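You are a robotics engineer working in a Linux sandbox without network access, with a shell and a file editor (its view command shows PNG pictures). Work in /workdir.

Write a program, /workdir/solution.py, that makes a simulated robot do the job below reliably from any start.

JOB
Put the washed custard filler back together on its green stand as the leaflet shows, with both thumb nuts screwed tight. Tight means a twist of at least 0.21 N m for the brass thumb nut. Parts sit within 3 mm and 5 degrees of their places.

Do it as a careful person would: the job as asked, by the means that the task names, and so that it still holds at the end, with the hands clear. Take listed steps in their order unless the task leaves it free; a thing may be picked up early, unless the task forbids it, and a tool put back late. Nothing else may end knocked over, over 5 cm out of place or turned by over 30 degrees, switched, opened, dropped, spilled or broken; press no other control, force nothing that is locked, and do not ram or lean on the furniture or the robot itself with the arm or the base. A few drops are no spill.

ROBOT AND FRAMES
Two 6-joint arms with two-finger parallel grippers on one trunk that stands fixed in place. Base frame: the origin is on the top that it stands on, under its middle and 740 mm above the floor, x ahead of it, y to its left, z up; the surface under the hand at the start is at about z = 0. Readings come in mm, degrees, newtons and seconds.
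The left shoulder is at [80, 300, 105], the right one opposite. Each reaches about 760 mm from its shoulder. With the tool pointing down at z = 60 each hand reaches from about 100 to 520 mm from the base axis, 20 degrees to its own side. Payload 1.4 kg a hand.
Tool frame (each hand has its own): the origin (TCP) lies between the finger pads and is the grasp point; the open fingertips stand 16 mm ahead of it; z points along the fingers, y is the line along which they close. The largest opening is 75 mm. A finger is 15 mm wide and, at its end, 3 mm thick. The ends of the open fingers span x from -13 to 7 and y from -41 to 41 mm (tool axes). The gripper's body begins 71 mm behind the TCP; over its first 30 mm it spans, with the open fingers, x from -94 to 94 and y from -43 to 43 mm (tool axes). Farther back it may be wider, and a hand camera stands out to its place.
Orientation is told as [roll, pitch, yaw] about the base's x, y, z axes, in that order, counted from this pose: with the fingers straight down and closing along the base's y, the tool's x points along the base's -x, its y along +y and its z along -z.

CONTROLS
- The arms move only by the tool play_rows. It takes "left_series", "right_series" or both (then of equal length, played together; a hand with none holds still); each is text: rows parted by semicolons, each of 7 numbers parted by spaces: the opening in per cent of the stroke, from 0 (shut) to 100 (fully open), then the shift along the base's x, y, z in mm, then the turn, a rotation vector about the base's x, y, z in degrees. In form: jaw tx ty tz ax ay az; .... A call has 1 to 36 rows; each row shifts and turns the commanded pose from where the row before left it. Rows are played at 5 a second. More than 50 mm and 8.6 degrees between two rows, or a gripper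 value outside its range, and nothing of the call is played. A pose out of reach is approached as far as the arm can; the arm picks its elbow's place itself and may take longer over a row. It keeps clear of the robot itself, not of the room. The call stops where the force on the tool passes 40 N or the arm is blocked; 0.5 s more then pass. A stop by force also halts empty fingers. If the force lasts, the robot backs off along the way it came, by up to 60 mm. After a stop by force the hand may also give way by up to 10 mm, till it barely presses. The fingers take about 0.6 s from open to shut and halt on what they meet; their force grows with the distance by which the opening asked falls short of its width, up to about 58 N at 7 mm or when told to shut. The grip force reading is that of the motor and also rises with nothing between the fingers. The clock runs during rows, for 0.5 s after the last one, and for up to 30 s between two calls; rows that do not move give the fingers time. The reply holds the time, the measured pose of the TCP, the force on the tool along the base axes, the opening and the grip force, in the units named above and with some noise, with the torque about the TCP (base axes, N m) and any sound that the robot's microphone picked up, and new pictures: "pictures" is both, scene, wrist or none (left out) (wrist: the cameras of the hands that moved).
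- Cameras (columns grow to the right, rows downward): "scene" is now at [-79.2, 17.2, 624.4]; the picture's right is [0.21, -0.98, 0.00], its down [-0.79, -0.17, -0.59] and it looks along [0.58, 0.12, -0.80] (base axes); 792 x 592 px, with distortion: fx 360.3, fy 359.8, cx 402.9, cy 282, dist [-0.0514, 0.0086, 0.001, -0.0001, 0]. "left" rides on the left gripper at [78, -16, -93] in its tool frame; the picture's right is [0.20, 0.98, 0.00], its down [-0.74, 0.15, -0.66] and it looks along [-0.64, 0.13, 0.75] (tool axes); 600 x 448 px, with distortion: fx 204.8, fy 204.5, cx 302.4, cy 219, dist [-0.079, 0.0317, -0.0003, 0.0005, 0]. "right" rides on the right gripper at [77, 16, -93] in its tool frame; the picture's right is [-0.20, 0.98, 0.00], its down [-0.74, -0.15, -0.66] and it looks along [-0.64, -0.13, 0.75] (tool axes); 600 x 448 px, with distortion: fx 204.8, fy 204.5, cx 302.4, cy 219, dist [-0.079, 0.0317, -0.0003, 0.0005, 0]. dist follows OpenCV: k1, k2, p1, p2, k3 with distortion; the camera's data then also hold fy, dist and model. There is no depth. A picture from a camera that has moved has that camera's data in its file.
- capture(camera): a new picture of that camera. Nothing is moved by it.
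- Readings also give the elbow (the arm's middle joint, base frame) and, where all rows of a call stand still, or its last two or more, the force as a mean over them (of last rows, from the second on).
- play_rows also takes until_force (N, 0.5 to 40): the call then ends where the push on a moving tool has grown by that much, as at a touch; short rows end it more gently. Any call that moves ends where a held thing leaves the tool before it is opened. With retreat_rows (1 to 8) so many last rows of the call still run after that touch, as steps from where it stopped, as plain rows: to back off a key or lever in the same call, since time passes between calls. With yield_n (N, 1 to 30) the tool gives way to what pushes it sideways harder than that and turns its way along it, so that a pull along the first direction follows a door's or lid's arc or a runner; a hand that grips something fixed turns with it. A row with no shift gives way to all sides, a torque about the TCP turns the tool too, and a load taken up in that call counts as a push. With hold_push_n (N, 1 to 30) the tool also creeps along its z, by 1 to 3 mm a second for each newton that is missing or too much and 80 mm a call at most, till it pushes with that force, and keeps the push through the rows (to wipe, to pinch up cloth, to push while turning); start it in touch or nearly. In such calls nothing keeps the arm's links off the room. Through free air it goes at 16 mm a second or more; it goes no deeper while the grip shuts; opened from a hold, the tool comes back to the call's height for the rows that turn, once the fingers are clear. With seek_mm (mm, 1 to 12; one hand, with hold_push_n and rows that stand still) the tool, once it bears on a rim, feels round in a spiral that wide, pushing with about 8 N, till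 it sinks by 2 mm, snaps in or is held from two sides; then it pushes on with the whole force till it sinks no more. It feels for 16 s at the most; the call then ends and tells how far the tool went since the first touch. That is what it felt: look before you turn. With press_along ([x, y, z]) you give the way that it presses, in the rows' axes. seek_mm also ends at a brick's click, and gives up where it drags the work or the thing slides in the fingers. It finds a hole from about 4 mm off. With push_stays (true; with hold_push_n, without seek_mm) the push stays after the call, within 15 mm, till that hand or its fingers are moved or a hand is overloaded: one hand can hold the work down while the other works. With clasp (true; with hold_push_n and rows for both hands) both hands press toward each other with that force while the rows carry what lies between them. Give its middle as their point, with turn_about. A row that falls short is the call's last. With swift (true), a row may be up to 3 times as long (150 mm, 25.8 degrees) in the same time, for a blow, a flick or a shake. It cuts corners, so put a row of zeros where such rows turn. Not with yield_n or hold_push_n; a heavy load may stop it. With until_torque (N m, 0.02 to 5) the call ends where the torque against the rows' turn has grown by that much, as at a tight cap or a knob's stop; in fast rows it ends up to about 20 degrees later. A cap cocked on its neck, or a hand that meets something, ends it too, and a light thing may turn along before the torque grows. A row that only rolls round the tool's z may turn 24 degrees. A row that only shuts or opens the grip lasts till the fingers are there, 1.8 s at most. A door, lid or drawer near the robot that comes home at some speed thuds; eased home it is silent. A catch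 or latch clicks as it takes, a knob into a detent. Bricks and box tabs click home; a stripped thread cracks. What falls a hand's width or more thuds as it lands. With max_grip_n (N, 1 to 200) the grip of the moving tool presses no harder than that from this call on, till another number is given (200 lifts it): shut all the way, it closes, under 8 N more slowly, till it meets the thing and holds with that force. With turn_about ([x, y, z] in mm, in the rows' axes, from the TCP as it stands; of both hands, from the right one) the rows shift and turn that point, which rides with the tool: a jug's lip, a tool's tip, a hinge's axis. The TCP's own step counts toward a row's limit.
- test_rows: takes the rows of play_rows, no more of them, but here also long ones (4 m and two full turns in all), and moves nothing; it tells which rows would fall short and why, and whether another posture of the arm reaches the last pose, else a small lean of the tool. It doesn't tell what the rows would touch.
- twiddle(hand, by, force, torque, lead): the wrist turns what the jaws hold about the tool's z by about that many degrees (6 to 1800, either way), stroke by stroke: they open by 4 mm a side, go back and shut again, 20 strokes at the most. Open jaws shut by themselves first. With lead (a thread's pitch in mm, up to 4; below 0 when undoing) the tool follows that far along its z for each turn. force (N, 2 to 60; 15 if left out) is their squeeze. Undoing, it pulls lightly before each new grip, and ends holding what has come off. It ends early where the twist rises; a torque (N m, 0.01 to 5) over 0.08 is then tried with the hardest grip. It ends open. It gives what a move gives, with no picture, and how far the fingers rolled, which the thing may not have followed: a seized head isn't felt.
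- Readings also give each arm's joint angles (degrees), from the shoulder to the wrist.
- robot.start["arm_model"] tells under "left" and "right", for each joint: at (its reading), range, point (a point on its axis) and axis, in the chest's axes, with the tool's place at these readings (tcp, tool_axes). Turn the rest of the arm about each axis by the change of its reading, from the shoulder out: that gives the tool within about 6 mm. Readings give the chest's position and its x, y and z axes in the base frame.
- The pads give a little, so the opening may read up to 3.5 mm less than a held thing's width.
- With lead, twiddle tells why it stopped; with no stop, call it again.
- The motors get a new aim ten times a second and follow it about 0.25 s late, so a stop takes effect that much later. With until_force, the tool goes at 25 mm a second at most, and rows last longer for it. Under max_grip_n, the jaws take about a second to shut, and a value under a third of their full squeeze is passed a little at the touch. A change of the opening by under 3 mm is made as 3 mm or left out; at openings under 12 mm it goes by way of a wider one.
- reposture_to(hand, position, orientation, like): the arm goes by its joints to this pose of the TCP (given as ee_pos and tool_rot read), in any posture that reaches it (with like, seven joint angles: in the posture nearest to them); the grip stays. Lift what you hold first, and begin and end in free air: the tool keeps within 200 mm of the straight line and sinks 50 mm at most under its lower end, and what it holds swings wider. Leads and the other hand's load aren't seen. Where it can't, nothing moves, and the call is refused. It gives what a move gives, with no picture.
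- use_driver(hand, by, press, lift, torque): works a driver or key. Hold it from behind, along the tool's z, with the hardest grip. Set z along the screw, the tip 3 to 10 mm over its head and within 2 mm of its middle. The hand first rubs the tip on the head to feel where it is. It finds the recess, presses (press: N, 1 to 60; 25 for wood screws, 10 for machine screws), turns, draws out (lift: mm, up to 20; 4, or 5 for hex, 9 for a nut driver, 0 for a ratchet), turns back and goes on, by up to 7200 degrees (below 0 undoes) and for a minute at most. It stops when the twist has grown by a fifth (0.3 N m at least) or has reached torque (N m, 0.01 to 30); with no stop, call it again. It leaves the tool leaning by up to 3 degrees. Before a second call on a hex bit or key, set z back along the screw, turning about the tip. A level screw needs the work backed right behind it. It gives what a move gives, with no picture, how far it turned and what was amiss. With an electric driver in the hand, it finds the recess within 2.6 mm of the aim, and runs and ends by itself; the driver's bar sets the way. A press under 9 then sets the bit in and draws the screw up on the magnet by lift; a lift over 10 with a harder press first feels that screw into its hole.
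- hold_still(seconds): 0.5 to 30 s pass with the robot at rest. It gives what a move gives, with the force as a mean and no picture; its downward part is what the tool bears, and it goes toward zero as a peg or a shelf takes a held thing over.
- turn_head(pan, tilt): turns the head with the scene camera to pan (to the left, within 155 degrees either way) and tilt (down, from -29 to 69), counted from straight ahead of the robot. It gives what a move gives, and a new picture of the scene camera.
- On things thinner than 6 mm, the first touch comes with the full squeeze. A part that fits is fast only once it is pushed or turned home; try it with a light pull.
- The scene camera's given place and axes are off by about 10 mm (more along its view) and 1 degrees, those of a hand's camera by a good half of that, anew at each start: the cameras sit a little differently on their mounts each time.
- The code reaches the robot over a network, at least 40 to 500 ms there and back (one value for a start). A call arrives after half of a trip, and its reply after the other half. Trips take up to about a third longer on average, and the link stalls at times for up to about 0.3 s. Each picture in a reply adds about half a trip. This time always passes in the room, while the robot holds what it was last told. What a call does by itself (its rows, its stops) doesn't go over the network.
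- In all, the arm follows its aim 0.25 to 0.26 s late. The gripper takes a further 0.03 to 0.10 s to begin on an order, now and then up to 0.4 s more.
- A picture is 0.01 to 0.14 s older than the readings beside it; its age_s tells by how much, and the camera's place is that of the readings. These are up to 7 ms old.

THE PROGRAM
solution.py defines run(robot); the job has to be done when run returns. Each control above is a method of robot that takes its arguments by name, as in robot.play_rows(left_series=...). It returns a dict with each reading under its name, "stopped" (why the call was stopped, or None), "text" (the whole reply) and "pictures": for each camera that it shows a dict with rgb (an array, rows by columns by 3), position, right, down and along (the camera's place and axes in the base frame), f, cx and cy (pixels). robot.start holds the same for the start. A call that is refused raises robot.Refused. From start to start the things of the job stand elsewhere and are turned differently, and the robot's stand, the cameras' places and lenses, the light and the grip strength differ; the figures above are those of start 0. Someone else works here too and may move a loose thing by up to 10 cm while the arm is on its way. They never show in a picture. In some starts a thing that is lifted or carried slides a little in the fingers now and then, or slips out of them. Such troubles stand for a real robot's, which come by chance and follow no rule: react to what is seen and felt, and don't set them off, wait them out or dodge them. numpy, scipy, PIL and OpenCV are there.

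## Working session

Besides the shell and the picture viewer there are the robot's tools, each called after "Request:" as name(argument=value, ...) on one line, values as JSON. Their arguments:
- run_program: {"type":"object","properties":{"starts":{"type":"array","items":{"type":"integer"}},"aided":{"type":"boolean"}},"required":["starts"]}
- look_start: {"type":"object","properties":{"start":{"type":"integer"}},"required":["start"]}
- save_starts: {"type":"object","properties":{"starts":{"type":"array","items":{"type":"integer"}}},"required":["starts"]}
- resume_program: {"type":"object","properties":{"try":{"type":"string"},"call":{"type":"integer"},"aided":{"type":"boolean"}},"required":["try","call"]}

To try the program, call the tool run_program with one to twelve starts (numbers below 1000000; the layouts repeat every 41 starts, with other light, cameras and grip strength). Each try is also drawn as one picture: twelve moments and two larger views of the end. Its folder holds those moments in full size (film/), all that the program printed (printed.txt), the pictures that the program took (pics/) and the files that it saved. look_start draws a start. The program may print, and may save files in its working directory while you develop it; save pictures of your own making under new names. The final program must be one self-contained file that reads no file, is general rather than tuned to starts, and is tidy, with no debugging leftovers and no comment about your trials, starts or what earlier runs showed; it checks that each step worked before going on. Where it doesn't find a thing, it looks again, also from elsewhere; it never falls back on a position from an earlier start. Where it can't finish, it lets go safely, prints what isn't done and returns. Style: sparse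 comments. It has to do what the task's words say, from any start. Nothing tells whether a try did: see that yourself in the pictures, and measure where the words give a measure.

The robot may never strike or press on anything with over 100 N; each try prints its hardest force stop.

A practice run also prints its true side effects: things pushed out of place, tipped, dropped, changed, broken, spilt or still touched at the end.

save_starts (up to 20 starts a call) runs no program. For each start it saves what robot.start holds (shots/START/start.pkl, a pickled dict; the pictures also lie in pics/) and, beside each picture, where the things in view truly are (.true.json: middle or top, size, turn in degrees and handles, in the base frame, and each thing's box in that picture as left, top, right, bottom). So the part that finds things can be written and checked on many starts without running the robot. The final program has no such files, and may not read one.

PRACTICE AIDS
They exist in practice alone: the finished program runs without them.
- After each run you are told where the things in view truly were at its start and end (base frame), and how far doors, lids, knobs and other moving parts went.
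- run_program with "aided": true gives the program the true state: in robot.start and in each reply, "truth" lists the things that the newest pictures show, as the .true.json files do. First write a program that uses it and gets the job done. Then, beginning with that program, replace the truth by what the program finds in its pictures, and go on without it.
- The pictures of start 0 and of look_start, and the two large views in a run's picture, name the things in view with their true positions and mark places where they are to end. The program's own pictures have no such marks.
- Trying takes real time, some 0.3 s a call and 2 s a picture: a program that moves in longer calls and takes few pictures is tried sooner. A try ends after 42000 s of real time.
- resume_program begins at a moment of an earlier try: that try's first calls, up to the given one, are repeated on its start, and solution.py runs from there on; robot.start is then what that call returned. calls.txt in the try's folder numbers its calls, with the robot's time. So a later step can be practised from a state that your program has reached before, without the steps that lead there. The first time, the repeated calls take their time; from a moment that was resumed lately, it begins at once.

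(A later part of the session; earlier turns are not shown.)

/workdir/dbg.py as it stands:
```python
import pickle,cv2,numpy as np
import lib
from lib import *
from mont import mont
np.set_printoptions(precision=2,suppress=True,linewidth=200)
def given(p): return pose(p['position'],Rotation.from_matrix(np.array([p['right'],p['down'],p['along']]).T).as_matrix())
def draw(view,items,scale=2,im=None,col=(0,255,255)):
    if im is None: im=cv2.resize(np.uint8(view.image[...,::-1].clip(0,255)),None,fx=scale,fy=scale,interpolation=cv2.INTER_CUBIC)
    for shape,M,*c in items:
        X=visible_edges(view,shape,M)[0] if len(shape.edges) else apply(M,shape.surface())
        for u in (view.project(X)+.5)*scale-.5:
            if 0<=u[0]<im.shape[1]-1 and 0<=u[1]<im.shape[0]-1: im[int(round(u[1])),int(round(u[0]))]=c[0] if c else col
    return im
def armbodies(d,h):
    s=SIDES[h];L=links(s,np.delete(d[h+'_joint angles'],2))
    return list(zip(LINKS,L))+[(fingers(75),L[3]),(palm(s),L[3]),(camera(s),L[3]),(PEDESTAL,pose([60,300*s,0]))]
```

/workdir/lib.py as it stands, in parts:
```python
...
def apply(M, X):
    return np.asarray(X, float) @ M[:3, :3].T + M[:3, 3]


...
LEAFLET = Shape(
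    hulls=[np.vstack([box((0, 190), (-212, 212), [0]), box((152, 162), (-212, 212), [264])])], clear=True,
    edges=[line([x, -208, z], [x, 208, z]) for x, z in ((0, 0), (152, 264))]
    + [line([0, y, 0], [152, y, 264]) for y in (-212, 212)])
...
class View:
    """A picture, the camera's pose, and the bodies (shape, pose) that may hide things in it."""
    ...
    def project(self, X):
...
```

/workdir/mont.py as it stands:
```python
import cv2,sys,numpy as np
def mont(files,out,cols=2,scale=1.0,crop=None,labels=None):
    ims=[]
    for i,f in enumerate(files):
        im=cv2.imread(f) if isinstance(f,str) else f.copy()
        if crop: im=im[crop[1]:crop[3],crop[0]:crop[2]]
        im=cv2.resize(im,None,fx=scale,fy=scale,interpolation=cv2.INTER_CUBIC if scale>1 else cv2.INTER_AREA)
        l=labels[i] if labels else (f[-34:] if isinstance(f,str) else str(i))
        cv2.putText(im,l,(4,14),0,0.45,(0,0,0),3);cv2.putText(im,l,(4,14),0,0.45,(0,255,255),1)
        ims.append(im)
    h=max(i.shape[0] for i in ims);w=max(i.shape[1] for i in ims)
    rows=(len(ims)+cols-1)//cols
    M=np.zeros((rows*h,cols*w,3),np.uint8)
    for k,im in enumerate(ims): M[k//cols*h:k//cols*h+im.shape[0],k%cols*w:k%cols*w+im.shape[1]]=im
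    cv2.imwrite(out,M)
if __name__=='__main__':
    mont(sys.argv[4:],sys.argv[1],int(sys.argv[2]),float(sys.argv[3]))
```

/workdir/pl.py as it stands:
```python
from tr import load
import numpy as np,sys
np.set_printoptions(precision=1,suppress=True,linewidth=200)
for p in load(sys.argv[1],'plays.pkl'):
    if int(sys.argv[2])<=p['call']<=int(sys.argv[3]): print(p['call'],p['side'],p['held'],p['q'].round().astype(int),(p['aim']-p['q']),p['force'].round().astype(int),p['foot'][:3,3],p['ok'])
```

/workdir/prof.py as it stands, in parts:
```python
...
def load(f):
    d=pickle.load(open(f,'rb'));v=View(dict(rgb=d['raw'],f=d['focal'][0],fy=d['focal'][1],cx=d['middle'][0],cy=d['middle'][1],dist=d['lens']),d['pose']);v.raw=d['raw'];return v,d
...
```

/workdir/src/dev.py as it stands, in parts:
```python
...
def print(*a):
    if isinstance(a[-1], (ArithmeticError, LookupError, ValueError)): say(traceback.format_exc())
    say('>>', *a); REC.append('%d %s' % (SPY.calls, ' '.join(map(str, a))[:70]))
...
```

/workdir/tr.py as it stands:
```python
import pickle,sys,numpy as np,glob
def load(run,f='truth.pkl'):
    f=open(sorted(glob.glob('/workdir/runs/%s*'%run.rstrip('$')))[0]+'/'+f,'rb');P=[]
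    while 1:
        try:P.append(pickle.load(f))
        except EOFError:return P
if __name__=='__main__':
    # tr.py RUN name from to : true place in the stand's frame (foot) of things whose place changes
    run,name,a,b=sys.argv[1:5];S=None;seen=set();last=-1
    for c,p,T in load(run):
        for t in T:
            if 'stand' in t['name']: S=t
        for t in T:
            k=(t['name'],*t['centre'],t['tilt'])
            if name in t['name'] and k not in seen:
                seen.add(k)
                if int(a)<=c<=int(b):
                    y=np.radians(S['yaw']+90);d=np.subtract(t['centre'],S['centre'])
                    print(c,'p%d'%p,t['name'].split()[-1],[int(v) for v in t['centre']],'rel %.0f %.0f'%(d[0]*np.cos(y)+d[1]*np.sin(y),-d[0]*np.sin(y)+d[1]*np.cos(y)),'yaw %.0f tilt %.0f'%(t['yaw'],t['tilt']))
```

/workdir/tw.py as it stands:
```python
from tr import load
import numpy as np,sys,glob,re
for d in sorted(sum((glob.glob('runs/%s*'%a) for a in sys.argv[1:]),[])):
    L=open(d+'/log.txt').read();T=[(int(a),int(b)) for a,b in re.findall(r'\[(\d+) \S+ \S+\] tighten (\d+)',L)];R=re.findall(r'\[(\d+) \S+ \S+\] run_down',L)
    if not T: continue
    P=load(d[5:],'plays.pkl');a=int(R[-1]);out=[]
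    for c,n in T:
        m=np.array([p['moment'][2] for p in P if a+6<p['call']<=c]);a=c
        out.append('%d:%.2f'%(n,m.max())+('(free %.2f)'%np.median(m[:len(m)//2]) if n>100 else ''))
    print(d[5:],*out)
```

```bash
cd /workdir && grep "fell short" -B3 -A2 runs/085_start1026/log.txt | cut -c1-220; python pl.py 085_start1026 559 564 | cut -c1-150; grep "fell short" -B3 -A2 runs/085_start1035/log.txt | cut -c1-220; python pl.py 085_start1035 375 385 | cut -c1-150; grep "nowhere" -B8 -A10 runs/085_start1038/log.txt | cut -c1-170
```

```text
[530 1580s p104]    q nut True [0.73 0.27 0.83]
[530 1580s p104] on_seat ('nut', -122.0, -0.1)
[530 1580s p104] checkpoint nut
[562 1613s p105] >> the right arm was stopped: it fell short
[615 1662s p108] pick ('piston', 'right', [447.0, -46.0, 0.0], '24')
[618 1674s p109] enter ('piston', array([-0. ,  0.1,  0. ]))
560 1 None [  0 -43  90  41  90   0] [-0.9 -0.2  0.8 -1.6 -1.4 -0.4] [1 0 2] [ -3.2 345.8 467.8] True
561 -1 None [42 47 38 66 90 -4] [ 0.1 -0.7  3.3 -1.6  0.1 -1. ] [-3 -3  0] [163.2  92.  116.1] True
562 -1 None [42 47 32 70 90 -4] [-0.6 -2.   4.1 -2.4  1.1 -0.9] [-3 -3 -3] [163.6  88.4 144.1] True
563 -1 None [42 49 23 74 90 -4] [-0.2 -3.7  9.4 -5.   0.4 -0. ] [-4 -2 -2] [167.5  88.1 163.5] True
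[365 846s p89] shove (True, 'nut', [4.0, 167.0, 9.0])
[367 852s p90] examine ('nut', [20.0, 173.0, 9.0], 1, 1.0)
[382 868s p93] !! play_rows None {'left hand out of reach, approached as far as the arm can': "row 5 (row 5: the arm would meet the robot's body; short by 3.0 mm and 0.0 degrees)"}
[382 868s p93] >> the left arm was stopped: it fell short
[385 870s p93] back_off True
[588 931s p95] pick ('nut', 'left', [20.0, 175.0, 0.0], '-10C')
379 1 None [123  -4 130  73  95 -22] [ 0.4  0.7  1.4 -0.9 -0.8 -0.1] [0 2 2] [-330.9  -62.    52. ] True
380 1 None [125  -3 132  70  96 -21] [ 0.8  0.9  1.2 -1.   1.2  1. ] [1 0 1] [-333.4  -60.1   41.1] True
381 1 None [126  -3 133  70  97 -20] [ 0.4  1.1  0.8 -0.9  1.   0.6] [1 0 1] [-333.6  -59.    38.8] True
382 1 None [126  -2 134  66  95 -20] [-0.1  2.1  0.8 -1.6 -0.2  0.5] [0 0 1] [-337.   -57.9   24.6] False
383 1 None [125  -2 134  67  95 -20] [ 0.1  0.3  0.4 -0.3 -0.1  0.4] [ 0  0 -1] [-335.9  -56.9   25.4] True
385 1 None [127   4 124  71  94 -18] [ 0.   1.7  0.3 -0.3 -0.2  0.4] [2 1 0] [-364.5  -81.5   41.3] True
[307 808s p96] scan hand ['nut'] -> ['nut'] 0.2s
[309 814s p97] scan head ['nut'] -> ['nut'] 0.3s
[310 816s p98] scan head ['nut'] -> ['nut'] 0.3s
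[311 819s p99] scan head ['nut'] -> ['nut'] 0.3s
[312 824s p100] scan hand ['nut'] -> ['nut'] 0.0s
[313 830s p101] scan hand ['nut'] -> ['nut'] 0.0s
[314 837s p102] scan hand ['nut'] -> ['nut'] 0.0s
[316 848s p103] scan hand ['nut'] -> ['nut'] 0.0s
[316 848s p103] >> the left hand has nowhere to look from
[317 855s p104] scan hand ['nut'] -> ['nut'] 0.0s
[318 862s p105] scan hand ['nut'] -> ['nut'] 0.0s
[319 866s p106] scan hand ['nut'] -> ['nut'] 0.0s
[320 874s p107] scan hand ['nut'] -> ['nut'] 0.0s
[321 879s p108] scan hand ['nut'] -> ['nut'] 0.0s
[322 883s p109] scan hand ['nut'] -> ['nut'] 0.0s
[324 893s p110] scan hand ['nut'] -> ['nut'] 0.0s
[325 901s p111] scan hand ['nut'] -> ['nut'] 0.0s
[326 906s p112] scan hand ['nut'] -> ['nut'] 0.0s
[327 914s p113] scan hand ['nut'] -> ['nut'] 0.0s
```

```bash
cd /workdir && grep -v "scan h.*\['nut'\] -> \['nut'\]" runs/085_start1038/log.txt | grep -i "nut\|checkpoint" | cut -c1-420 | head -24; sed -n '/^\[327/,/^\[37/p' runs/085_start1038/log.txt | cut -c1-170 | head -30
```

```text
[3 12s p1] scan head ['gasket', 'plate', 'rack', 'bar', 'valve', 'piston', 'barrel', 'nut', 'nozzle'] -> ['nut'] 13.2s
[16 97s p12] scan head ['gasket', 'plate', 'rack', 'bar', 'valve', 'piston', 'barrel', 'nut', 'nozzle'] -> ['nut'] 12.9s
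[17 118s p13] examine ('nut', [100.0, -95.0, 8.0], 0, 1.3)
[40 231s p33] parts [('gasket', 249, -308, 18, 1.5), ('plate', 341, -310, 14, 1.4), ('rack', 272, 301, 0, 1.6), ('bar', 499, -99, 2, 1.6), ('valve', 242, 231, 24, 2.6), ('valve', 242, 370, 24, 2.1), ('valve', 242, 301, 24, 2.1), ('piston', 106, 130, -1, 1.6), ('piston', 416, -160, -1, 1.5), ('piston', 418, -39, -1, 1.6), ('barrel', 245, 469, 0, 1.6), ('barrel', 423, 412, -1, 1.6), ('barrel', 154, 259, -1, 1.5), ('nut
[40 231s p33] checkpoint ready
[63 306s p43] checkpoint gasket
[120 456s p59] checkpoint nozzle
[160 564s p71] checkpoint valve
[215 693s p83] checkpoint barrel
[235 760s p92] checkpoint plate
[301 793s p94] pick ('nut', 'right', [99.0, -94.0, -0.0], '10')
[304 804s p95] enter ('nut', array([ 0. ,  0.3, -0. ]))
[307 808s p96]    q nut True [0.87 0.7  1.  ]
[307 808s p96] on_seat ('nut', -122.0, -0.0)
[346 977s p120] adopt nut [489. -77.   8.] lean 0 match 1.06
[346 977s p120] scan head ['nut'] -> [] 0.6s
[347 983s p121] examine ('nut', [491.0, -77.0, 9.0], 0, 1.3)
[350 992s p123] refine nut False [0.05 0.   1.  ] at [490.21 -76.35   0.57] lean 0.2 jump [0. 0. 0. 0. 0. 0.]
[350 992s p123] refine nut False [0.05 0.   1.  ] at [490.21 -76.35   0.57] lean 0.2 jump [0. 0. 0. 0. 0. 0.]
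[350 992s p123] doubt ('nut', [490.0, -76.0, 9.0], 'reject')
[350 992s p123] >> the nut is not where it was
[352 994s p124] adopt nut [463. -20.   9.] lean 0 match 1.18
[352 994s p124] scan hand ['nut'] -> [] 0.3s
[353 997s p125] examine ('nut', [463.0, -20.0, 9.0], 0, 1.3)
[327 914s p113] scan hand ['nut'] -> ['nut'] 0.0s
[328 923s p114] scan hand ['nut'] -> ['nut'] 0.0s
[329 926s p115] scan hand ['nut'] -> ['nut'] 0.0s
[330 932s p116] scan hand ['nut'] -> ['nut'] 0.0s
[336 947s p117] pick ('bar', 'right', [485.0, -95.0, 15.0], '-1/0')
[344 969s p119] put_down None
[344 969s p119] relay ('bar', True, [254.0, -308.0, 25.0], 0)
[344 969s p119] scan hand ['nut'] -> ['nut'] 0.3s
[346 977s p120] adopt nut [489. -77.   8.] lean 0 match 1.06
[346 977s p120] scan head ['nut'] -> [] 0.6s
[347 983s p121] examine ('nut', [491.0, -77.0, 9.0], 0, 1.3)
[350 992s p123] refine nut False [0.05 0.   1.  ] at [490.21 -76.35   0.57] lean 0.2 jump [0. 0. 0. 0. 0. 0.]
[350 992s p123] refine nut False [0.05 0.   1.  ] at [490.21 -76.35   0.57] lean 0.2 jump [0. 0. 0. 0. 0. 0.]
[350 992s p123] doubt ('nut', [490.0, -76.0, 9.0], 'reject')
[350 992s p123] >> the nut is not where it was
[352 994s p124] adopt nut [463. -20.   9.] lean 0 match 1.18
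[352 994s p124] scan hand ['nut'] -> [] 0.3s
[353 997s p125] examine ('nut', [463.0, -20.0, 9.0], 0, 1.3)
[361 1023s p127] pick ('nut', 'left', [463.0, -20.0, 1.0], '24')
[365 1037s p128] enter ('nut', array([ 0.6, -0.4, -0. ]))
[365 1037s p128] lower [  1.2 121.2 160.1]
[368 1042s p129]    q nut True [0.86 0.71 1.  ]
[368 1042s p129] on_seat ('nut', 122.0, -0.6)
[421 1198s p130] run_down (np.False_, 'left', np.int64(120), 38, np.float64(152.45))
[423 1201s p131]    q nut True [0.68 0.37 1.  ]
[423 1201s p131] on_seat ('nut', -122.0, 0.6)
[484 1386s p133] run_down (True, 'left', np.int64(120), 31, np.float64(151.96))
[486 1389s p134]    q nut True [0.73 0.56 0.92]
[486 1389s p134] on_seat ('nut', 122.0, 0.1)
[554 1474s p136] tighten 264
```

```bash
cd /workdir && python tw.py 085 | cut -c1-170; cat > /tmp/l.py <<'EOF'
from dbg import *
import glob
print(LEAFLET.corners.round())
I=[]
for r in sorted(glob.glob('/workdir/runs/08[15]_*')):
    d=pickle.load(open(r+'/ck_ready.pkl','rb'))
    if 'leaflet' not in d['fixtures']: print(r,'no leaflet'); continue
    v=[pickle.load(open(f,'rb')) for f in sorted(glob.glob(r+'/v/*_scan.pkl'))[:1]][0]
    view=View(dict(f=v['focal'][0],fy=v['focal'][1],cx=v['middle'][0],cy=v['middle'][1],dist=v['lens'],rgb=v['raw']),v['pose'])
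    u=view.project(apply(d['fixtures']['leaflet'],LEAFLET.corners)); a,b=u.min(0).astype(int).clip(0),u.max(0).astype(int)
    I.append(cv2.resize(v['raw'][a[1]:b[1],a[0]:b[0],2::-1],(320,240),interpolation=cv2.INTER_CUBIC))
while len(I)%6: I.append(I[0]*0)
cv2.imwrite('/tmp/m.png',np.vstack([np.hstack(I[k:k+6]) for k in range(0,len(I),6)]))
EOF
./py /tmp/l.py | tail -3
```

```text
085_start1026 272:0.53(free 0.07) 24:0.53 3:0.60
085_start1027 265:0.51(free 0.08) 2:0.51 3:0.54
085_start1028 180:0.50(free 0.11) 9:0.41 1:0.50
085_start1029 180:0.52(free 0.10) 2:0.63 1:0.54
085_start1032 117:0.51(free 0.08) 6:0.52 2:0.58
085_start1033 197:0.54(free 0.08) 11:0.42 88:0.45 9:0.46
085_start1034 200:0.54(free 0.10) 11:0.52 5:0.46
085_start1035 156:0.50(free 0.07) 10:0.53 4:0.54
085_start1036 167:0.50(free 0.11) 2:0.64 2:0.52
085_start1037 176:0.51(free 0.06) 15:0.51 86:0.43 2:0.51
085_start1038 264:0.54(free 0.07) 16:0.53 2:0.51
085_start1039 117:0.50(free 0.09) 55:0.52 9:0.46
 [ 152.  212.  264.]
 [ 162. -212.  264.]
 [ 162.  212.  264.]]
```

View /tmp/m.png

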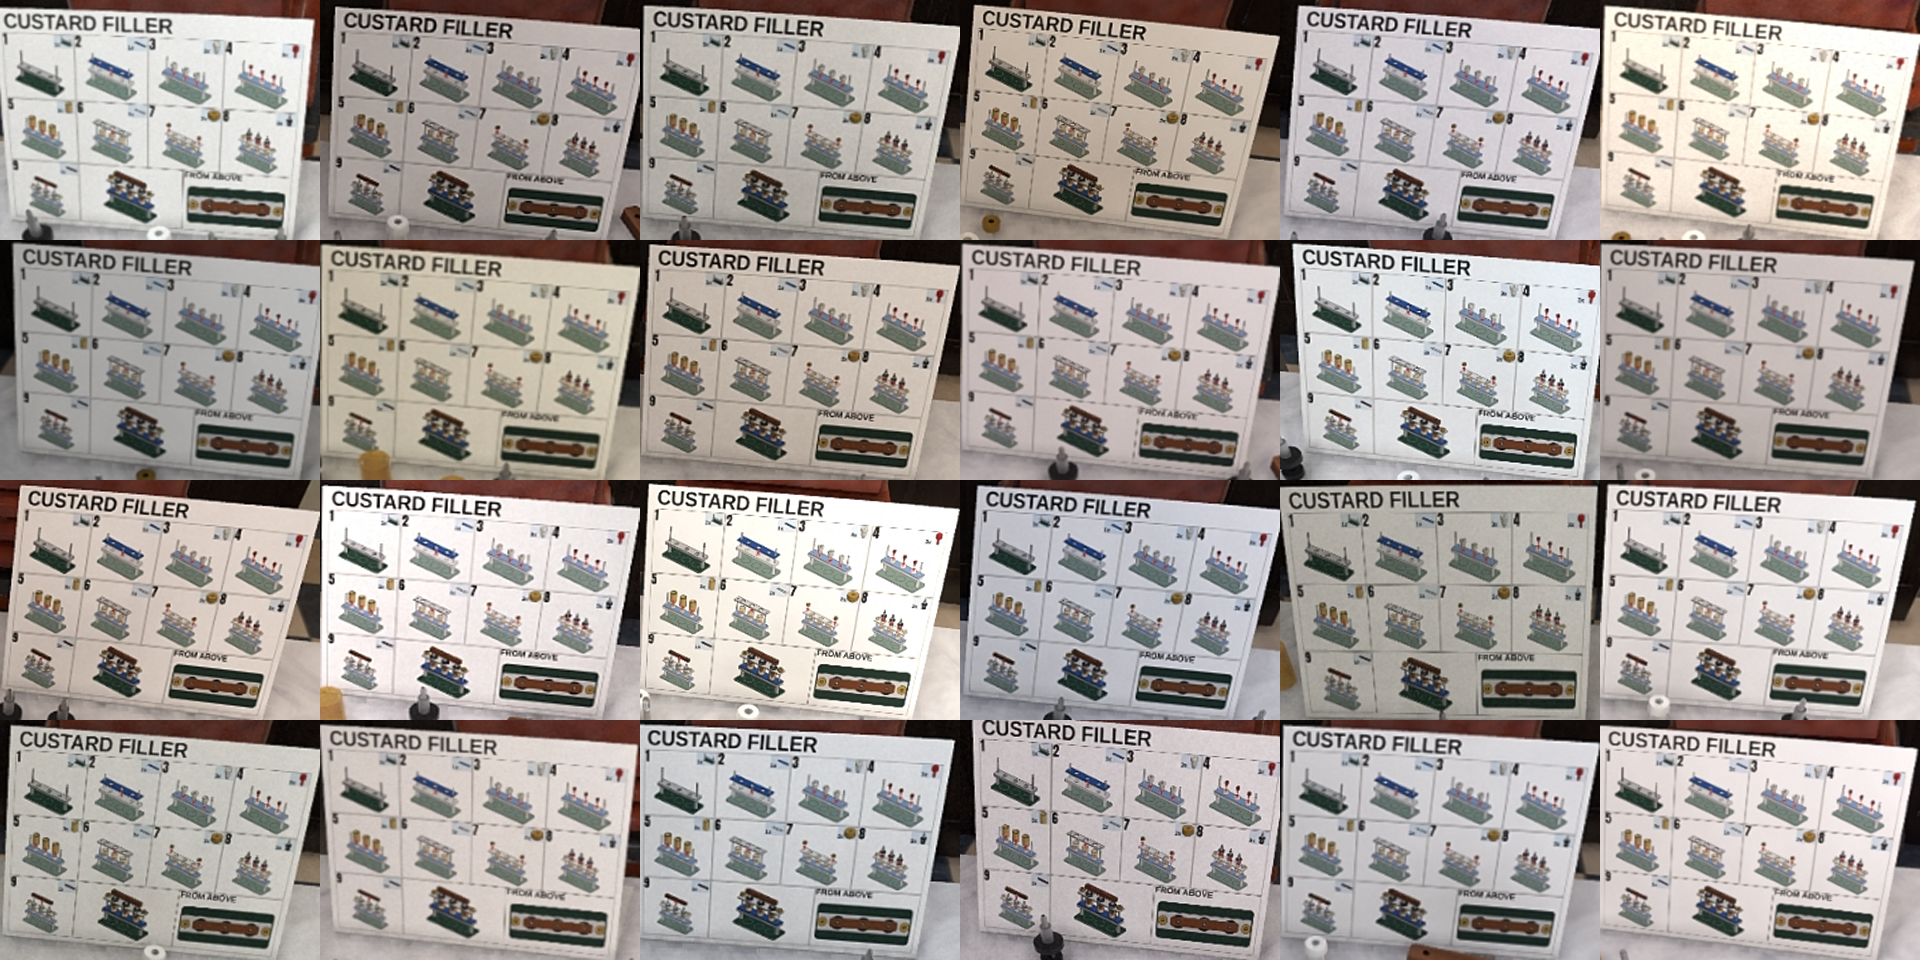

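Request:
run_program(starts=[41000,41005,41006,41015,41036,82024,82031,123019,123022,205023,205027,410010])

```text
start 41000: the program ran to its end; ended at 1481 s after 580 calls; force stops 0; side effects: none; picture: runs/086_start41000/film.png
truly, at the start (base frame, mm): custard filler stand middle [315.0, 50.0, 84.0], turned -90.0 degrees; white nozzle middle [408.0, 368.0, 26.0], turned 17.0 degrees; white nozzle middle [209.0, 99.0, 26.0], turned -172.0 degrees; white nozzle middle [131.0, 104.0, 26.0], turned -152.0 degrees; blue gasket middle [255.0, -260.0, 18.0], turned -90.0 degrees; red valve middle [245.0, 420.0, 42.0], turned -90.0 degrees; red valve middle [245.0, 350.0, 42.0], turned -90.0 degrees; red valve middle [245.0, 280.0, 42.0], turned -90.0 degrees; amber barrel middle [355.0, 473.0, 31.0], turned 30.0 degrees; amber barrel middle [208.0, 32.0, 31.0], turned 175.0 degrees; amber barrel middle [167.0, 487.0, 31.0], turned -76.0 degrees; clamp plate middle [345.0, -260.0, 19.0], turned -90.0 degrees; wooden push bar middle [460.0, -266.0, 21.0], turned 52.0 degrees; black piston middle [490.0, -60.0, 44.0], turned -4.0 degrees; black piston middle [452.0, 250.0, 44.0], turned -57.0 degrees; black piston middle [461.0, 91.0, 44.0], turned 20.0 degrees
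truly, at the end (base frame, mm): custard filler stand middle [315.0, 50.0, 84.0], turned -90.0 degrees; blue gasket middle [315.0, 50.0, 82.0], turned -90.0 degrees; amber barrel middle [314.0, 127.0, 115.0], turned -30.0 degrees; amber barrel middle [314.0, -26.0, 115.0], turned 160.0 degrees; amber barrel middle [315.0, 49.0, 115.0], turned 149.0 degrees; clamp plate middle [315.0, 51.0, 149.0], turned -90.0 degrees; wooden push bar middle [315.0, 50.0, 197.0], turned 90.0 degrees; black piston middle [315.0, -26.0, 162.0], turned 11.0 degrees; black piston middle [315.0, 50.0, 162.0], turned -102.0 degrees; black piston middle [314.0, 127.0, 162.0], turned 49.0 degrees; brass thumb nut middle [315.0, 172.0, 160.0], turned 49.0 degrees; brass thumb nut middle [315.0, -72.0, 160.0], turned -66.0 degrees
580 The filler is together and both nuts are tight. cpu 77 wall 3487 rss 225

start 41005: the program ran to its end; ended at 1493 s after 577 calls; force stops 0; side effects: none; picture: runs/086_start41005/film.png
truly, at the start (base frame, mm): custard filler stand middle [363.0, -80.0, 84.0], turned -83.0 degrees; white nozzle middle [272.0, 320.0, 26.0], turned 9.0 degrees; white nozzle middle [523.0, 111.0, 26.0], turned -87.0 degrees; white nozzle middle [172.0, 212.0, 26.0], turned -100.0 degrees; blue gasket middle [305.0, -410.0, 18.0], turned -90.0 degrees; red valve middle [295.0, 270.0, 42.0], turned -90.0 degrees; red valve middle [295.0, 200.0, 42.0], turned -90.0 degrees; red valve middle [295.0, 130.0, 42.0], turned -90.0 degrees; amber barrel middle [454.0, 262.0, 31.0], turned -55.0 degrees; amber barrel middle [161.0, -4.0, 31.0], turned 7.0 degrees; amber barrel middle [338.0, 359.0, 31.0], turned 129.0 degrees; clamp plate middle [395.0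, -410.0, 19.0], turned -90.0 degrees; wooden push bar middle [534.0, -420.0, 20.0], turned -142.0 degrees; black piston middle [492.0, -150.0, 44.0], turned -108.0 degrees; black piston middle [493.0, -285.0, 44.0], turned 105.0 degrees; black piston middle [230.0, -249.0, 44.0], turned 3.0 degrees
truly, at the end (base frame, mm): custard filler stand middle [362.0, -80.0, 84.0], turned -83.0 degrees; blue gasket middle [362.0, -81.0, 82.0], turned -83.0 degrees; amber barrel middle [352.0, -4.0, 115.0], turned -108.0 degrees; amber barrel middle [372.0, -155.0, 115.0], turned -16.0 degrees; amber barrel middle [362.0, -80.0, 115.0], turned 60.0 degrees; clamp plate middle [362.0, -81.0, 149.0], turned 97.0 degrees; wooden push bar middle [362.0, -81.0, 197.0], turned -83.0 degrees; black piston middle [362.0, -80.0, 162.0], turned -131.0 degrees; black piston middle [352.0, -5.0, 162.0], turned 156.0 degrees; black piston middle [372.0, -155.0, 162.0], turned 55.0 degrees; brass thumb nut middle [347.0, 41.0, 160.0], turned 176.0 degrees; brass thumb nut middle [378.0, -201.0, 160.0], turned -94.0 degrees
254 the nut is not where it was | 577 The filler is together and both nuts are tight. cpu 87 wall 3111 rss 228

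start 41006: the program ran to its end; ended at 1568 s after 518 calls; force stops 0; side effects: none; picture: runs/086_start41006/film.png
truly, at the start (base frame, mm): custard filler stand middle [365.0, 200.0, 84.0], turned -90.0 degrees; white nozzle middle [422.0, 428.0, 26.0], turned 77.0 degrees; white nozzle middle [229.0, 407.0, 26.0], turned -180.0 degrees; blue gasket middle [305.0, -110.0, 18.0], turned -90.0 degrees; red valve middle [295.0, 570.0, 42.0], turned -90.0 degrees; red valve middle [295.0, 500.0, 42.0], turned -90.0 degrees; red valve middle [295.0, 430.0, 42.0], turned -90.0 degrees; amber barrel middle [437.0, 593.0, 31.0], turned 86.0 degrees; amber barrel middle [229.0, 330.0, 31.0], turned 39.0 degrees; amber barrel middle [468.0, 332.0, 31.0], turned 52.0 degrees; clamp plate middle [395.0, -110.0, 19.0], turned -90.0 degrees; wooden push bar middle [468.0, 53.0, 9.0], turned 84.0 degrees; black piston middle [456.0, 526.0, 44.0], turned 127.0 degrees; black piston middle [231.0, 176.0, 44.0], turned 16.0 degrees; black piston middle [147.0, 149.0, 44.0], turned 83.0 degrees; brass thumb nut middle [164.0, 8.0, 9.0], turned -111.0 degrees
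truly, at the end (base frame, mm): custard filler stand middle [365.0, 200.0, 84.0], turned -90.0 degrees; blue gasket middle [365.0, 200.0, 82.0], turned -90.0 degrees; amber barrel middle [365.0, 124.0, 115.0], turned -19.0 degrees; amber barrel middle [365.0, 277.0, 115.0], turned -52.0 degrees; amber barrel middle [365.0, 200.0, 115.0], turned 21.0 degrees; clamp plate middle [366.0, 201.0, 149.0], turned -90.0 degrees; wooden push bar middle [365.0, 201.0, 197.0], turned 90.0 degrees; black piston middle [365.0, 277.0, 162.0], turned 97.0 degrees; black piston middle [365.0, 200.0, 162.0], turned 16.0 degrees; black piston middle [365.0, 125.0, 162.0], turned 69.0 degrees; brass thumb nut middle [365.0, 78.0, 160.0], turned -90.0 degrees; brass thumb nut middle [366.0, 322.0, 160.0], turned 175.0 degrees
48 the nozzle is not where it was | 518 The filler is together and both nuts are tight. cpu 160 wall 3316 rss 229

start 41015: the program ran to its end; ended at 1502 s after 638 calls; force stops 0; side effects: none; picture: runs/086_start41015/film.png
truly, at the start (base frame, mm): custard filler stand middle [420.0, 101.0, 84.0], turned 71.0 degrees; white nozzle middle [90.0, 154.0, 26.0], turned -92.0 degrees; white nozzle middle [471.0, 501.0, 26.0], turned -136.0 degrees; white nozzle middle [136.0, 421.0, 26.0], turned 133.0 degrees; blue gasket middle [305.0, -210.0, 18.0], turned -90.0 degrees; red valve middle [295.0, 470.0, 42.0], turned -90.0 degrees; red valve middle [295.0, 400.0, 42.0], turned -90.0 degrees; red valve middle [295.0, 330.0, 42.0], turned -90.0 degrees; amber barrel middle [240.0, 372.0, 31.0], turned 168.0 degrees; amber barrel middle [427.0, 316.0, 31.0], turned -91.0 degrees; amber barrel middle [505.0, 431.0, 31.0],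 turned 133.0 degrees; clamp plate middle [395.0, -210.0, 19.0], turned -90.0 degrees; wooden push bar middle [576.0, -159.0, 18.0], turned 175.0 degrees; black piston middle [508.0, 301.0, 44.0], turned 20.0 degrees; black piston middle [235.0, 25.0, 44.0], turned 11.0 degrees; black piston middle [479.0, -223.0, 44.0], turned 169.0 degrees
truly, at the end (base frame, mm): custard filler stand middle [420.0, 101.0, 84.0], turned 71.0 degrees; blue gasket middle [420.0, 100.0, 82.0], turned -109.0 degrees; amber barrel middle [419.0, 101.0, 115.0], turned 163.0 degrees; amber barrel middle [395.0, 29.0, 115.0], turned -155.0 degrees; amber barrel middle [445.0, 172.0, 115.0], turned 144.0 degrees; clamp plate middle [420.0, 101.0, 149.0], turned -109.0 degrees; wooden push bar middle [420.0, 101.0, 197.0], turned -109.0 degrees; black piston middle [419.0, 101.0, 162.0], turned -15.0 degrees; black piston middle [444.0, 172.0, 162.0], turned 53.0 degrees; black piston middle [395.0, 29.0, 162.0], turned -165.0 degrees; brass thumb nut middle [460.0, 216.0, 160.0], turned -173.0 degrees; brass thumb nut middle [381.0, -15.0, 160.0], turned -78.0 degrees
638 The filler is together and both nuts are tight. cpu 83 wall 3375 rss 228

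start 41036: the program ran to its end; ended at 1648 s after 905 calls; force stops 0; side effects: none; picture: runs/086_start41036/film.png
truly, at the start (base frame, mm): custard filler stand middle [368.0, 117.0, 84.0], turned -88.0 degrees; white nozzle middle [148.0, 194.0, 26.0], turned 87.0 degrees; white nozzle middle [418.0, 470.0, 26.0], turned -175.0 degrees; white nozzle middle [247.0, 429.0, 26.0], turned 10.0 degrees; blue gasket middle [305.0, -210.0, 18.0], turned -90.0 degrees; red valve middle [295.0, 470.0, 42.0], turned -90.0 degrees; red valve middle [295.0, 400.0, 42.0], turned -90.0 degrees; red valve middle [295.0, 330.0, 42.0], turned -90.0 degrees; amber barrel middle [472.0, 574.0, 31.0], turned -146.0 degrees; amber barrel middle [151.0, 297.0, 31.0], turned -30.0 degrees; amber barrel middle [482.0, 185.0, 31.0], turned 71.0 degrees; clamp plate middle [395.0, -210.0, 19.0], turned -90.0 degrees; wooden push bar middle [534.0, -212.0, 9.0], turned 89.0 degrees; black piston middle [494.0, 270.0, 44.0], turned 160.0 degrees; black piston middle [423.0, 331.0, 44.0], turned 179.0 degrees; black piston middle [267.0, -7.0, 44.0], turned -1.0 degrees
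truly, at the end (base frame, mm): custard filler stand middle [368.0, 117.0, 84.0], turned -88.0 degrees; blue gasket middle [368.0, 117.0, 82.0], turned -88.0 degrees; amber barrel middle [371.0, 42.0, 115.0], turned 156.0 degrees; amber barrel middle [365.0, 193.0, 115.0], turned -178.0 degrees; amber barrel middle [368.0, 118.0, 115.0], turned 58.0 degrees; clamp plate middle [368.0, 118.0, 149.0], turned -88.0 degrees; wooden push bar middle [368.0, 118.0, 197.0], turned 92.0 degrees; black piston middle [371.0, 42.0, 162.0], turned 132.0 degrees; black piston middle [364.0, 194.0, 162.0], turned 165.0 degrees; black piston middle [368.0, 117.0, 162.0], turned 31.0 degrees; brass thumb nut middle [364.0, 239.0, 160.0], turned -144.0 degrees; brass thumb nut middle [372.0, -5.0, 160.0], turned -56.0 degrees
191 the left arm was stopped: it fell short | 219 the left arm was stopped: it fell short | 339 the nut cannot be taken as planned | 435 the nut cannot be taken as planned | 453 the nut cannot be taken as planned | 905 The filler is together and both nuts are tight. cpu 152 wall 3386 rss 230

start 82024: the program ran to its end; ended at 2162 s after 704 calls; force stops 0; side effects: none; picture: runs/086_start82024/film.png
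truly, at the start (base frame, mm): custard filler stand middle [361.0, 2.0, 84.0], turned -93.0 degrees; white nozzle middle [637.0, 302.0, 26.0], turned -59.0 degrees; white nozzle middle [149.0, 311.0, 26.0], turned 28.0 degrees; white nozzle middle [538.0, -42.0, 26.0], turned -48.0 degrees; blue gasket middle [305.0, -310.0, 18.0], turned -90.0 degrees; red valve middle [295.0, 370.0, 42.0], turned -90.0 degrees; red valve middle [295.0, 300.0, 42.0], turned -90.0 degrees; red valve middle [295.0, 230.0, 42.0], turned -90.0 degrees; amber barrel middle [485.0, 448.0, 31.0], turned 160.0 degrees; amber barrel middle [249.0, 122.0, 31.0], turned -169.0 degrees; amber barrel middle [252.0, 482.0, 31.0], turned -137.0 degrees; clamp plate middle [395.0, -310.0, 19.0], turned -90.0 degrees; wooden push bar middle [475.0, -310.0, 25.0], turned -90.0 degrees; black piston middle [582.0, -260.0, 44.0], turned -122.0 degrees; black piston middle [510.0, 69.0, 44.0], turned -154.0 degrees; black piston middle [469.0, -74.0, 44.0], turned 136.0 degrees
truly, at the end (base frame, mm): custard filler stand middle [361.0, 2.0, 84.0], turned -93.0 degrees; blue gasket middle [360.0, 2.0, 82.0], turned 87.0 degrees; amber barrel middle [361.0, 2.0, 115.0], turned 97.0 degrees; amber barrel middle [356.0, -75.0, 115.0], turned 176.0 degrees; amber barrel middle [365.0, 78.0, 115.0], turned 175.0 degrees; clamp plate middle [361.0, 2.0, 149.0], turned -94.0 degrees; wooden push bar middle [360.0, 2.0, 197.0], turned 87.0 degrees; black piston middle [360.0, 2.0, 162.0], turned -81.0 degrees; black piston middle [365.0, 78.0, 162.0], turned -128.0 degrees; black piston middle [356.0, -75.0, 162.0], turned 118.0 degrees; brass thumb nut middle [368.0, 124.0, 160.0], turned 135.0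 degrees; brass thumb nut middle [353.0, -120.0, 160.0], turned 103.0 degrees
270 the plate is not in the fingers | 704 The filler is together and both nuts are tight. cpu 295 wall 4690 rss 229

start 82031: the program ran to its end; ended at 1538 s after 572 calls; force stops 0; side effects: none; picture: runs/086_start82031/film.png
truly, at the start (base frame, mm): custard filler stand middle [313.0, -18.0, 84.0], turned -88.0 degrees; white nozzle middle [418.0, 130.0, 26.0], turned -141.0 degrees; white nozzle middle [249.0, 400.0, 26.0], turned 89.0 degrees; white nozzle middle [421.0, -138.0, 26.0], turned -85.0 degrees; blue gasket middle [255.0, -360.0, 18.0], turned -90.0 degrees; red valve middle [245.0, 320.0, 42.0], turned -90.0 degrees; red valve middle [245.0, 250.0, 42.0], turned -90.0 degrees; red valve middle [245.0, 180.0, 42.0], turned -90.0 degrees; amber barrel middle [388.0, 324.0, 31.0], turned 35.0 degrees; amber barrel middle [185.0, 141.0, 31.0], turned 110.0 degrees; amber barrel middle [540.0, 223.0, 31.0], turned 6.0 degrees; clamp plate middle [345.0, -360.0, 19.0], turned -90.0 degrees; wooden push bar middle [498.0, -387.0, 18.0], turned 126.0 degrees; black piston middle [362.0, 210.0, 44.0], turned 163.0 degrees; black piston middle [167.0, 27.0, 44.0], turned 98.0 degrees; black piston middle [75.0, -92.0, 44.0], turned 100.0 degrees
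truly, at the end (base frame, mm): custard filler stand middle [313.0, -18.0, 84.0], turned -88.0 degrees; blue gasket middle [313.0, -18.0, 82.0], turned 92.0 degrees; amber barrel middle [310.0, 59.0, 115.0], turned -9.0 degrees; amber barrel middle [314.0, -94.0, 115.0], turned 97.0 degrees; amber barrel middle [312.0, -17.0, 115.0], turned -23.0 degrees; clamp plate middle [313.0, -18.0, 149.0], turned 92.0 degrees; wooden push bar middle [312.0, -18.0, 197.0], turned -88.0 degrees; black piston middle [310.0, 58.0, 162.0], turned 134.0 degrees; black piston middle [314.0, -94.0, 162.0], turned 69.0 degrees; black piston middle [312.0, -18.0, 162.0], turned 86.0 degrees; brass thumb nut middle [309.0, 104.0, 160.0], turned -174.0 degrees; brass thumb nut middle [316.0, -140.0, 160.0], turned -63.0 degrees
572 The filler is together and both nuts are tight. cpu 75 wall 3463 rss 228

start 123019: the program ran to its end; ended at 1810 s after 696 calls; force stops 0; side effects: none; picture: runs/086_start123019/film.png
truly, at the start (base frame, mm): custard filler stand middle [298.0, -38.0, 84.0], turned 93.0 degrees; white nozzle middle [464.0, 424.0, 26.0], turned -157.0 degrees; white nozzle middle [166.0, -20.0, 26.0], turned -78.0 degrees; white nozzle middle [595.0, 287.0, 26.0], turned -98.0 degrees; blue gasket middle [255.0, -360.0, 18.0], turned -90.0 degrees; red valve middle [245.0, 320.0, 42.0], turned -90.0 degrees; red valve middle [245.0, 250.0, 42.0], turned -90.0 degrees; red valve middle [245.0, 180.0, 42.0], turned -90.0 degrees; amber barrel middle [238.0, 405.0, 31.0], turned 138.0 degrees; amber barrel middle [376.0, 396.0, 31.0], turned 140.0 degrees; amber barrel middle [489.0, 252.0, 31.0], turned 117.0 degrees; clamp plate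 middle [345.0, -360.0, 19.0], turned -90.0 degrees; wooden push bar middle [468.0, -285.0, 14.0], turned -82.0 degrees; black piston middle [405.0, 28.0, 44.0], turned -23.0 degrees; black piston middle [142.0, -107.0, 44.0], turned 174.0 degrees; black piston middle [433.0, 148.0, 44.0], turned -4.0 degrees
truly, at the end (base frame, mm): custard filler stand middle [298.0, -38.0, 84.0], turned 93.0 degrees; blue gasket middle [299.0, -39.0, 82.0], turned 93.0 degrees; amber barrel middle [294.0, 37.0, 115.0], turned 96.0 degrees; amber barrel middle [302.0, -114.0, 115.0], turned 68.0 degrees; amber barrel middle [298.0, -38.0, 115.0], turned 60.0 degrees; clamp plate middle [298.0, -39.0, 149.0], turned 93.0 degrees; wooden push bar middle [298.0, -39.0, 197.0], turned -86.0 degrees; black piston middle [302.0, -115.0, 162.0], turned -80.0 degrees; black piston middle [298.0, -38.0, 162.0], turned 178.0 degrees; black piston middle [293.0, 36.0, 162.0], turned -31.0 degrees; brass thumb nut middle [306.0, -160.0, 160.0], turned 44.0 degrees; brass thumb nut middle [291.0, 83.0, 160.0], turned -91.0 degrees
696 The filler is together and both nuts are tight. cpu 85 wall 3802 rss 229

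start 123022: the program ran to its end; ended at 1645 s after 611 calls; force stops 0; side effects: none; picture: runs/086_start123022/film.png
truly, at the start (base frame, mm): custard filler stand middle [374.0, 202.0, 84.0], turned -88.0 degrees; white nozzle middle [175.0, 315.0, 26.0], turned 73.0 degrees; white nozzle middle [190.0, 519.0, 26.0], turned -27.0 degrees; white nozzle middle [541.0, 568.0, 26.0], turned 64.0 degrees; blue gasket middle [305.0, -110.0, 18.0], turned -90.0 degrees; red valve middle [295.0, 570.0, 42.0], turned -90.0 degrees; red valve middle [295.0, 500.0, 42.0], turned -90.0 degrees; red valve middle [295.0, 430.0, 42.0], turned -90.0 degrees; amber barrel middle [516.0, 384.0, 31.0], turned -22.0 degrees; amber barrel middle [139.0, 405.0, 31.0], turned 166.0 degrees; amber barrel middle [357.0, 684.0, 31.0], turned -48.0 degrees; clamp plate middle [395.0, -110.0, 19.0], turned -90.0 degrees; wooden push bar middle [518.0, -149.0, 16.0], turned -118.0 degrees; black piston middle [482.0, 469.0, 44.0], turned -150.0 degrees; black piston middle [490.0, 233.0, 44.0], turned 168.0 degrees; black piston middle [276.0, 298.0, 44.0], turned 3.0 degrees
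truly, at the end (base frame, mm): custard filler stand middle [374.0, 202.0, 84.0], turned -88.0 degrees; blue gasket middle [374.0, 202.0, 82.0], turned -88.0 degrees; amber barrel middle [374.0, 202.0, 115.0], turned -50.0 degrees; amber barrel middle [371.0, 277.0, 115.0], turned 32.0 degrees; amber barrel middle [377.0, 125.0, 115.0], turned -178.0 degrees; clamp plate middle [375.0, 202.0, 149.0], turned -88.0 degrees; wooden push bar middle [375.0, 202.0, 197.0], turned 92.0 degrees; black piston middle [377.0, 126.0, 163.0], turned 167.0 degrees; black piston middle [374.0, 202.0, 163.0], turned -130.0 degrees; black piston middle [371.0, 278.0, 162.0], turned -25.0 degrees; brass thumb nut middle [370.0, 324.0, 160.0], turned -131.0 degrees; brass thumb nut middle [379.0, 80.0, 160.0], turned 37.0 degrees
47 the nozzle is not where it was | 565 the left arm was stopped: it fell short | 611 The filler is together and both nuts are tight. cpu 96 wall 3467 rss 227

start 205023: the program ran to its end; ended at 2983 s after 993 calls; force stops 0; side effects: none; picture: runs/086_start205023/film.png
truly, at the start (base frame, mm): custard filler stand middle [372.0, -113.0, 84.0], turned -90.0 degrees; white nozzle middle [193.0, 43.0, 26.0], turned -152.0 degrees; white nozzle middle [441.0, 198.0, 26.0], turned 18.0 degrees; white nozzle middle [81.0, 2.0, 26.0], turned -125.0 degrees; blue gasket middle [305.0, -410.0, 18.0], turned -90.0 degrees; red valve middle [295.0, 270.0, 42.0], turned -90.0 degrees; red valve middle [295.0, 200.0, 42.0], turned -90.0 degrees; red valve middle [295.0, 130.0, 42.0], turned -90.0 degrees; amber barrel middle [288.0, 362.0, 31.0], turned 28.0 degrees; amber barrel middle [256.0, -89.0, 31.0], turned -6.0 degrees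; amber barrel middle [522.0, -183.0, 31.0], turned -95.0 degrees; clamp plate middle [395.0, -410.0, 19.0], turned -90.0 degrees; wooden push bar middle [525.0, -415.0, 16.0], turned -106.0 degrees; black piston middle [402.0, 129.0, 44.0], turned 153.0 degrees; black piston middle [498.0, -38.0, 44.0], turned 30.0 degrees; black piston middle [484.0, 39.0, 44.0], turned -100.0 degrees
truly, at the end (base frame, mm): custard filler stand middle [372.0, -113.0, 84.0], turned -90.0 degrees; blue gasket middle [372.0, -113.0, 82.0], turned 90.0 degrees; amber barrel middle [371.0, -37.0, 115.0], turned -46.0 degrees; amber barrel middle [371.0, -189.0, 115.0], turned -6.0 degrees; amber barrel middle [371.0, -114.0, 115.0], turned -79.0 degrees; clamp plate middle [372.0, -113.0, 149.0], turned 90.0 degrees; wooden push bar middle [371.0, -113.0, 197.0], turned 90.0 degrees; black piston middle [371.0, -114.0, 162.0], turned 137.0 degrees; black piston middle [371.0, -189.0, 162.0], turned -30.0 degrees; black piston middle [371.0, -37.0, 163.0], turned -116.0 degrees; brass thumb nut middle [372.0, 9.0, 160.0], turned -177.0 degrees
le is not in its place | 262 the nozzle cannot be taken as planned | 331 the nozzle is not in the fingers | 341 the nozzle cannot be taken as planned | 344 the nozzle is not where it was | 380 the left hand has nowhere to look from | 424 the right arm was stopped: it fell short | 454 the left hand has nowhere to look from | 492 the bar cannot be taken as planned | 949 the bar cannot be taken as planned | 953 the bar cannot be taken as planned | 993 The filler is together and both nuts are tight. cpu 593 wall 5149 rss 228

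start 205027: the program ran to its end; ended at 1423 s after 559 calls; force stops 0; side effects: none; picture: runs/086_start205027/film.png
truly, at the start (base frame, mm): custard filler stand middle [350.0, 176.0, 84.0], turned -86.0 degrees; white nozzle middle [469.0, 379.0, 26.0], turned 167.0 degrees; white nozzle middle [77.0, 434.0, 13.0], turned 176.0 degrees; white nozzle middle [225.0, 123.0, 26.0], turned -74.0 degrees; blue gasket middle [255.0, -160.0, 18.0], turned -90.0 degrees; red valve middle [245.0, 520.0, 42.0], turned -90.0 degrees; red valve middle [245.0, 450.0, 42.0], turned -90.0 degrees; red valve middle [245.0, 380.0, 42.0], turned -90.0 degrees; amber barrel middle [84.0, 560.0, 31.0], turned 110.0 degrees; amber barrel middle [276.0, 633.0, 31.0], turned 39.0 degrees; amber barrel middle [136.0, 180.0, 31.0], turned 174.0 degrees; clamp plate middle [345.0, -160.0, 19.0], turned -90.0 degrees; wooden push bar middle [515.0, -188.0, 17.0], turned 143.0 degrees; black piston middle [497.0, 78.0, 44.0], turned -107.0 degrees; black piston middle [442.0, -38.0, 44.0], turned -113.0 degrees; brass thumb nut middle [460.0, 139.0, 9.0], turned -29.0 degrees
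truly, at the end (base frame, mm): custard filler stand middle [350.0, 176.0, 84.0], turned -86.0 degrees; blue gasket middle [349.0, 176.0, 82.0], turned -86.0 degrees; amber barrel middle [349.0, 177.0, 115.0], turned 8.0 degrees; amber barrel middle [355.0, 101.0, 115.0], turned -107.0 degrees; amber barrel middle [344.0, 251.0, 115.0], turned 147.0 degrees; clamp plate middle [349.0, 176.0, 149.0], turned -86.0 degrees; wooden push bar middle [349.0, 176.0, 197.0], turned -86.0 degrees; black piston middle [355.0, 100.0, 162.0], turned -83.0 degrees; black piston middle [344.0, 252.0, 163.0], turned -56.0 degrees; black piston middle [349.0, 176.0, 162.0], turned -109.0 degrees; brass thumb nut middle [341.0, 298.0, 160.0], turned 29.0 degrees; brass thumb nut middle [358.0, 54.0, 160.0], turned -112.0 degrees
559 The filler is together and both nuts are tight. cpu 104 wall 3063 rss 230

start 410010: the program ran to its end; ended at 2107 s after 1201 calls; force stops 0; side effects: none; picture: runs/086_start410010/film.png
truly, at the start (base frame, mm): custard filler stand middle [360.0, 226.0, 84.0], turned -91.0 degrees; white nozzle middle [520.0, 541.0, 26.0], turned 104.0 degrees; white nozzle middle [466.0, 356.0, 26.0], turned 73.0 degrees; white nozzle middle [229.0, 377.0, 26.0], turned 22.0 degrees; blue gasket middle [190.0, 15.0, 2.0], turned -70.0 degrees; red valve middle [295.0, 570.0, 42.0], turned -90.0 degrees; red valve middle [295.0, 500.0, 42.0], turned -90.0 degrees; red valve middle [295.0, 430.0, 42.0], turned -90.0 degrees; amber barrel middle [555.0, 657.0, 31.0], turned -22.0 degrees; amber barrel middle [350.0, 680.0, 31.0], turned 99.0 degrees; amber barrel middle [434.0, 465.0, 31.0], turned 61.0 degrees; clamp plate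 middle [395.0, -110.0, 19.0], turned -90.0 degrees; wooden push bar middle [109.0, 97.0, 9.0], turned -76.0 degrees; black piston middle [232.0, 274.0, 44.0], turned 79.0 degrees; black piston middle [583.0, -73.0, 44.0], turned -167.0 degrees; black piston middle [494.0, 49.0, 44.0], turned -54.0 degrees
truly, at the end (base frame, mm): custard filler stand middle [360.0, 226.0, 84.0], turned -91.0 degrees; blue gasket middle [360.0, 226.0, 82.0], turned -91.0 degrees; amber barrel middle [360.0, 225.0, 115.0], turned -69.0 degrees; amber barrel middle [360.0, 301.0, 115.0], turned 61.0 degrees; amber barrel middle [357.0, 150.0, 115.0], turned -29.0 degrees; clamp plate middle [359.0, 226.0, 149.0], turned -91.0 degrees; wooden push bar middle [359.0, 224.0, 197.0], turned -91.0 degrees; black piston middle [360.0, 301.0, 162.0], turned 48.0 degrees; black piston middle [357.0, 149.0, 162.0], turned -138.0 degrees; black piston middle [360.0, 225.0, 162.0], turned -65.0 degrees; brass thumb nut middle [357.0, 104.0, 160.0], turned -55.0 degrees; brass thumb nut middle [362.0, 348.0, 160.0], turned 122.0 degrees
32 the gasket is not in the fingers | 103 the nozzle is not where it was | 249 the nut is not in the fingers | 731 the nut is not in the fingers | 762 no free way for the left arm | 788 the nut is not in the fingers | 1201 The filler is together and both nuts are tight. cpu 232 wall 4086 rss 237
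```

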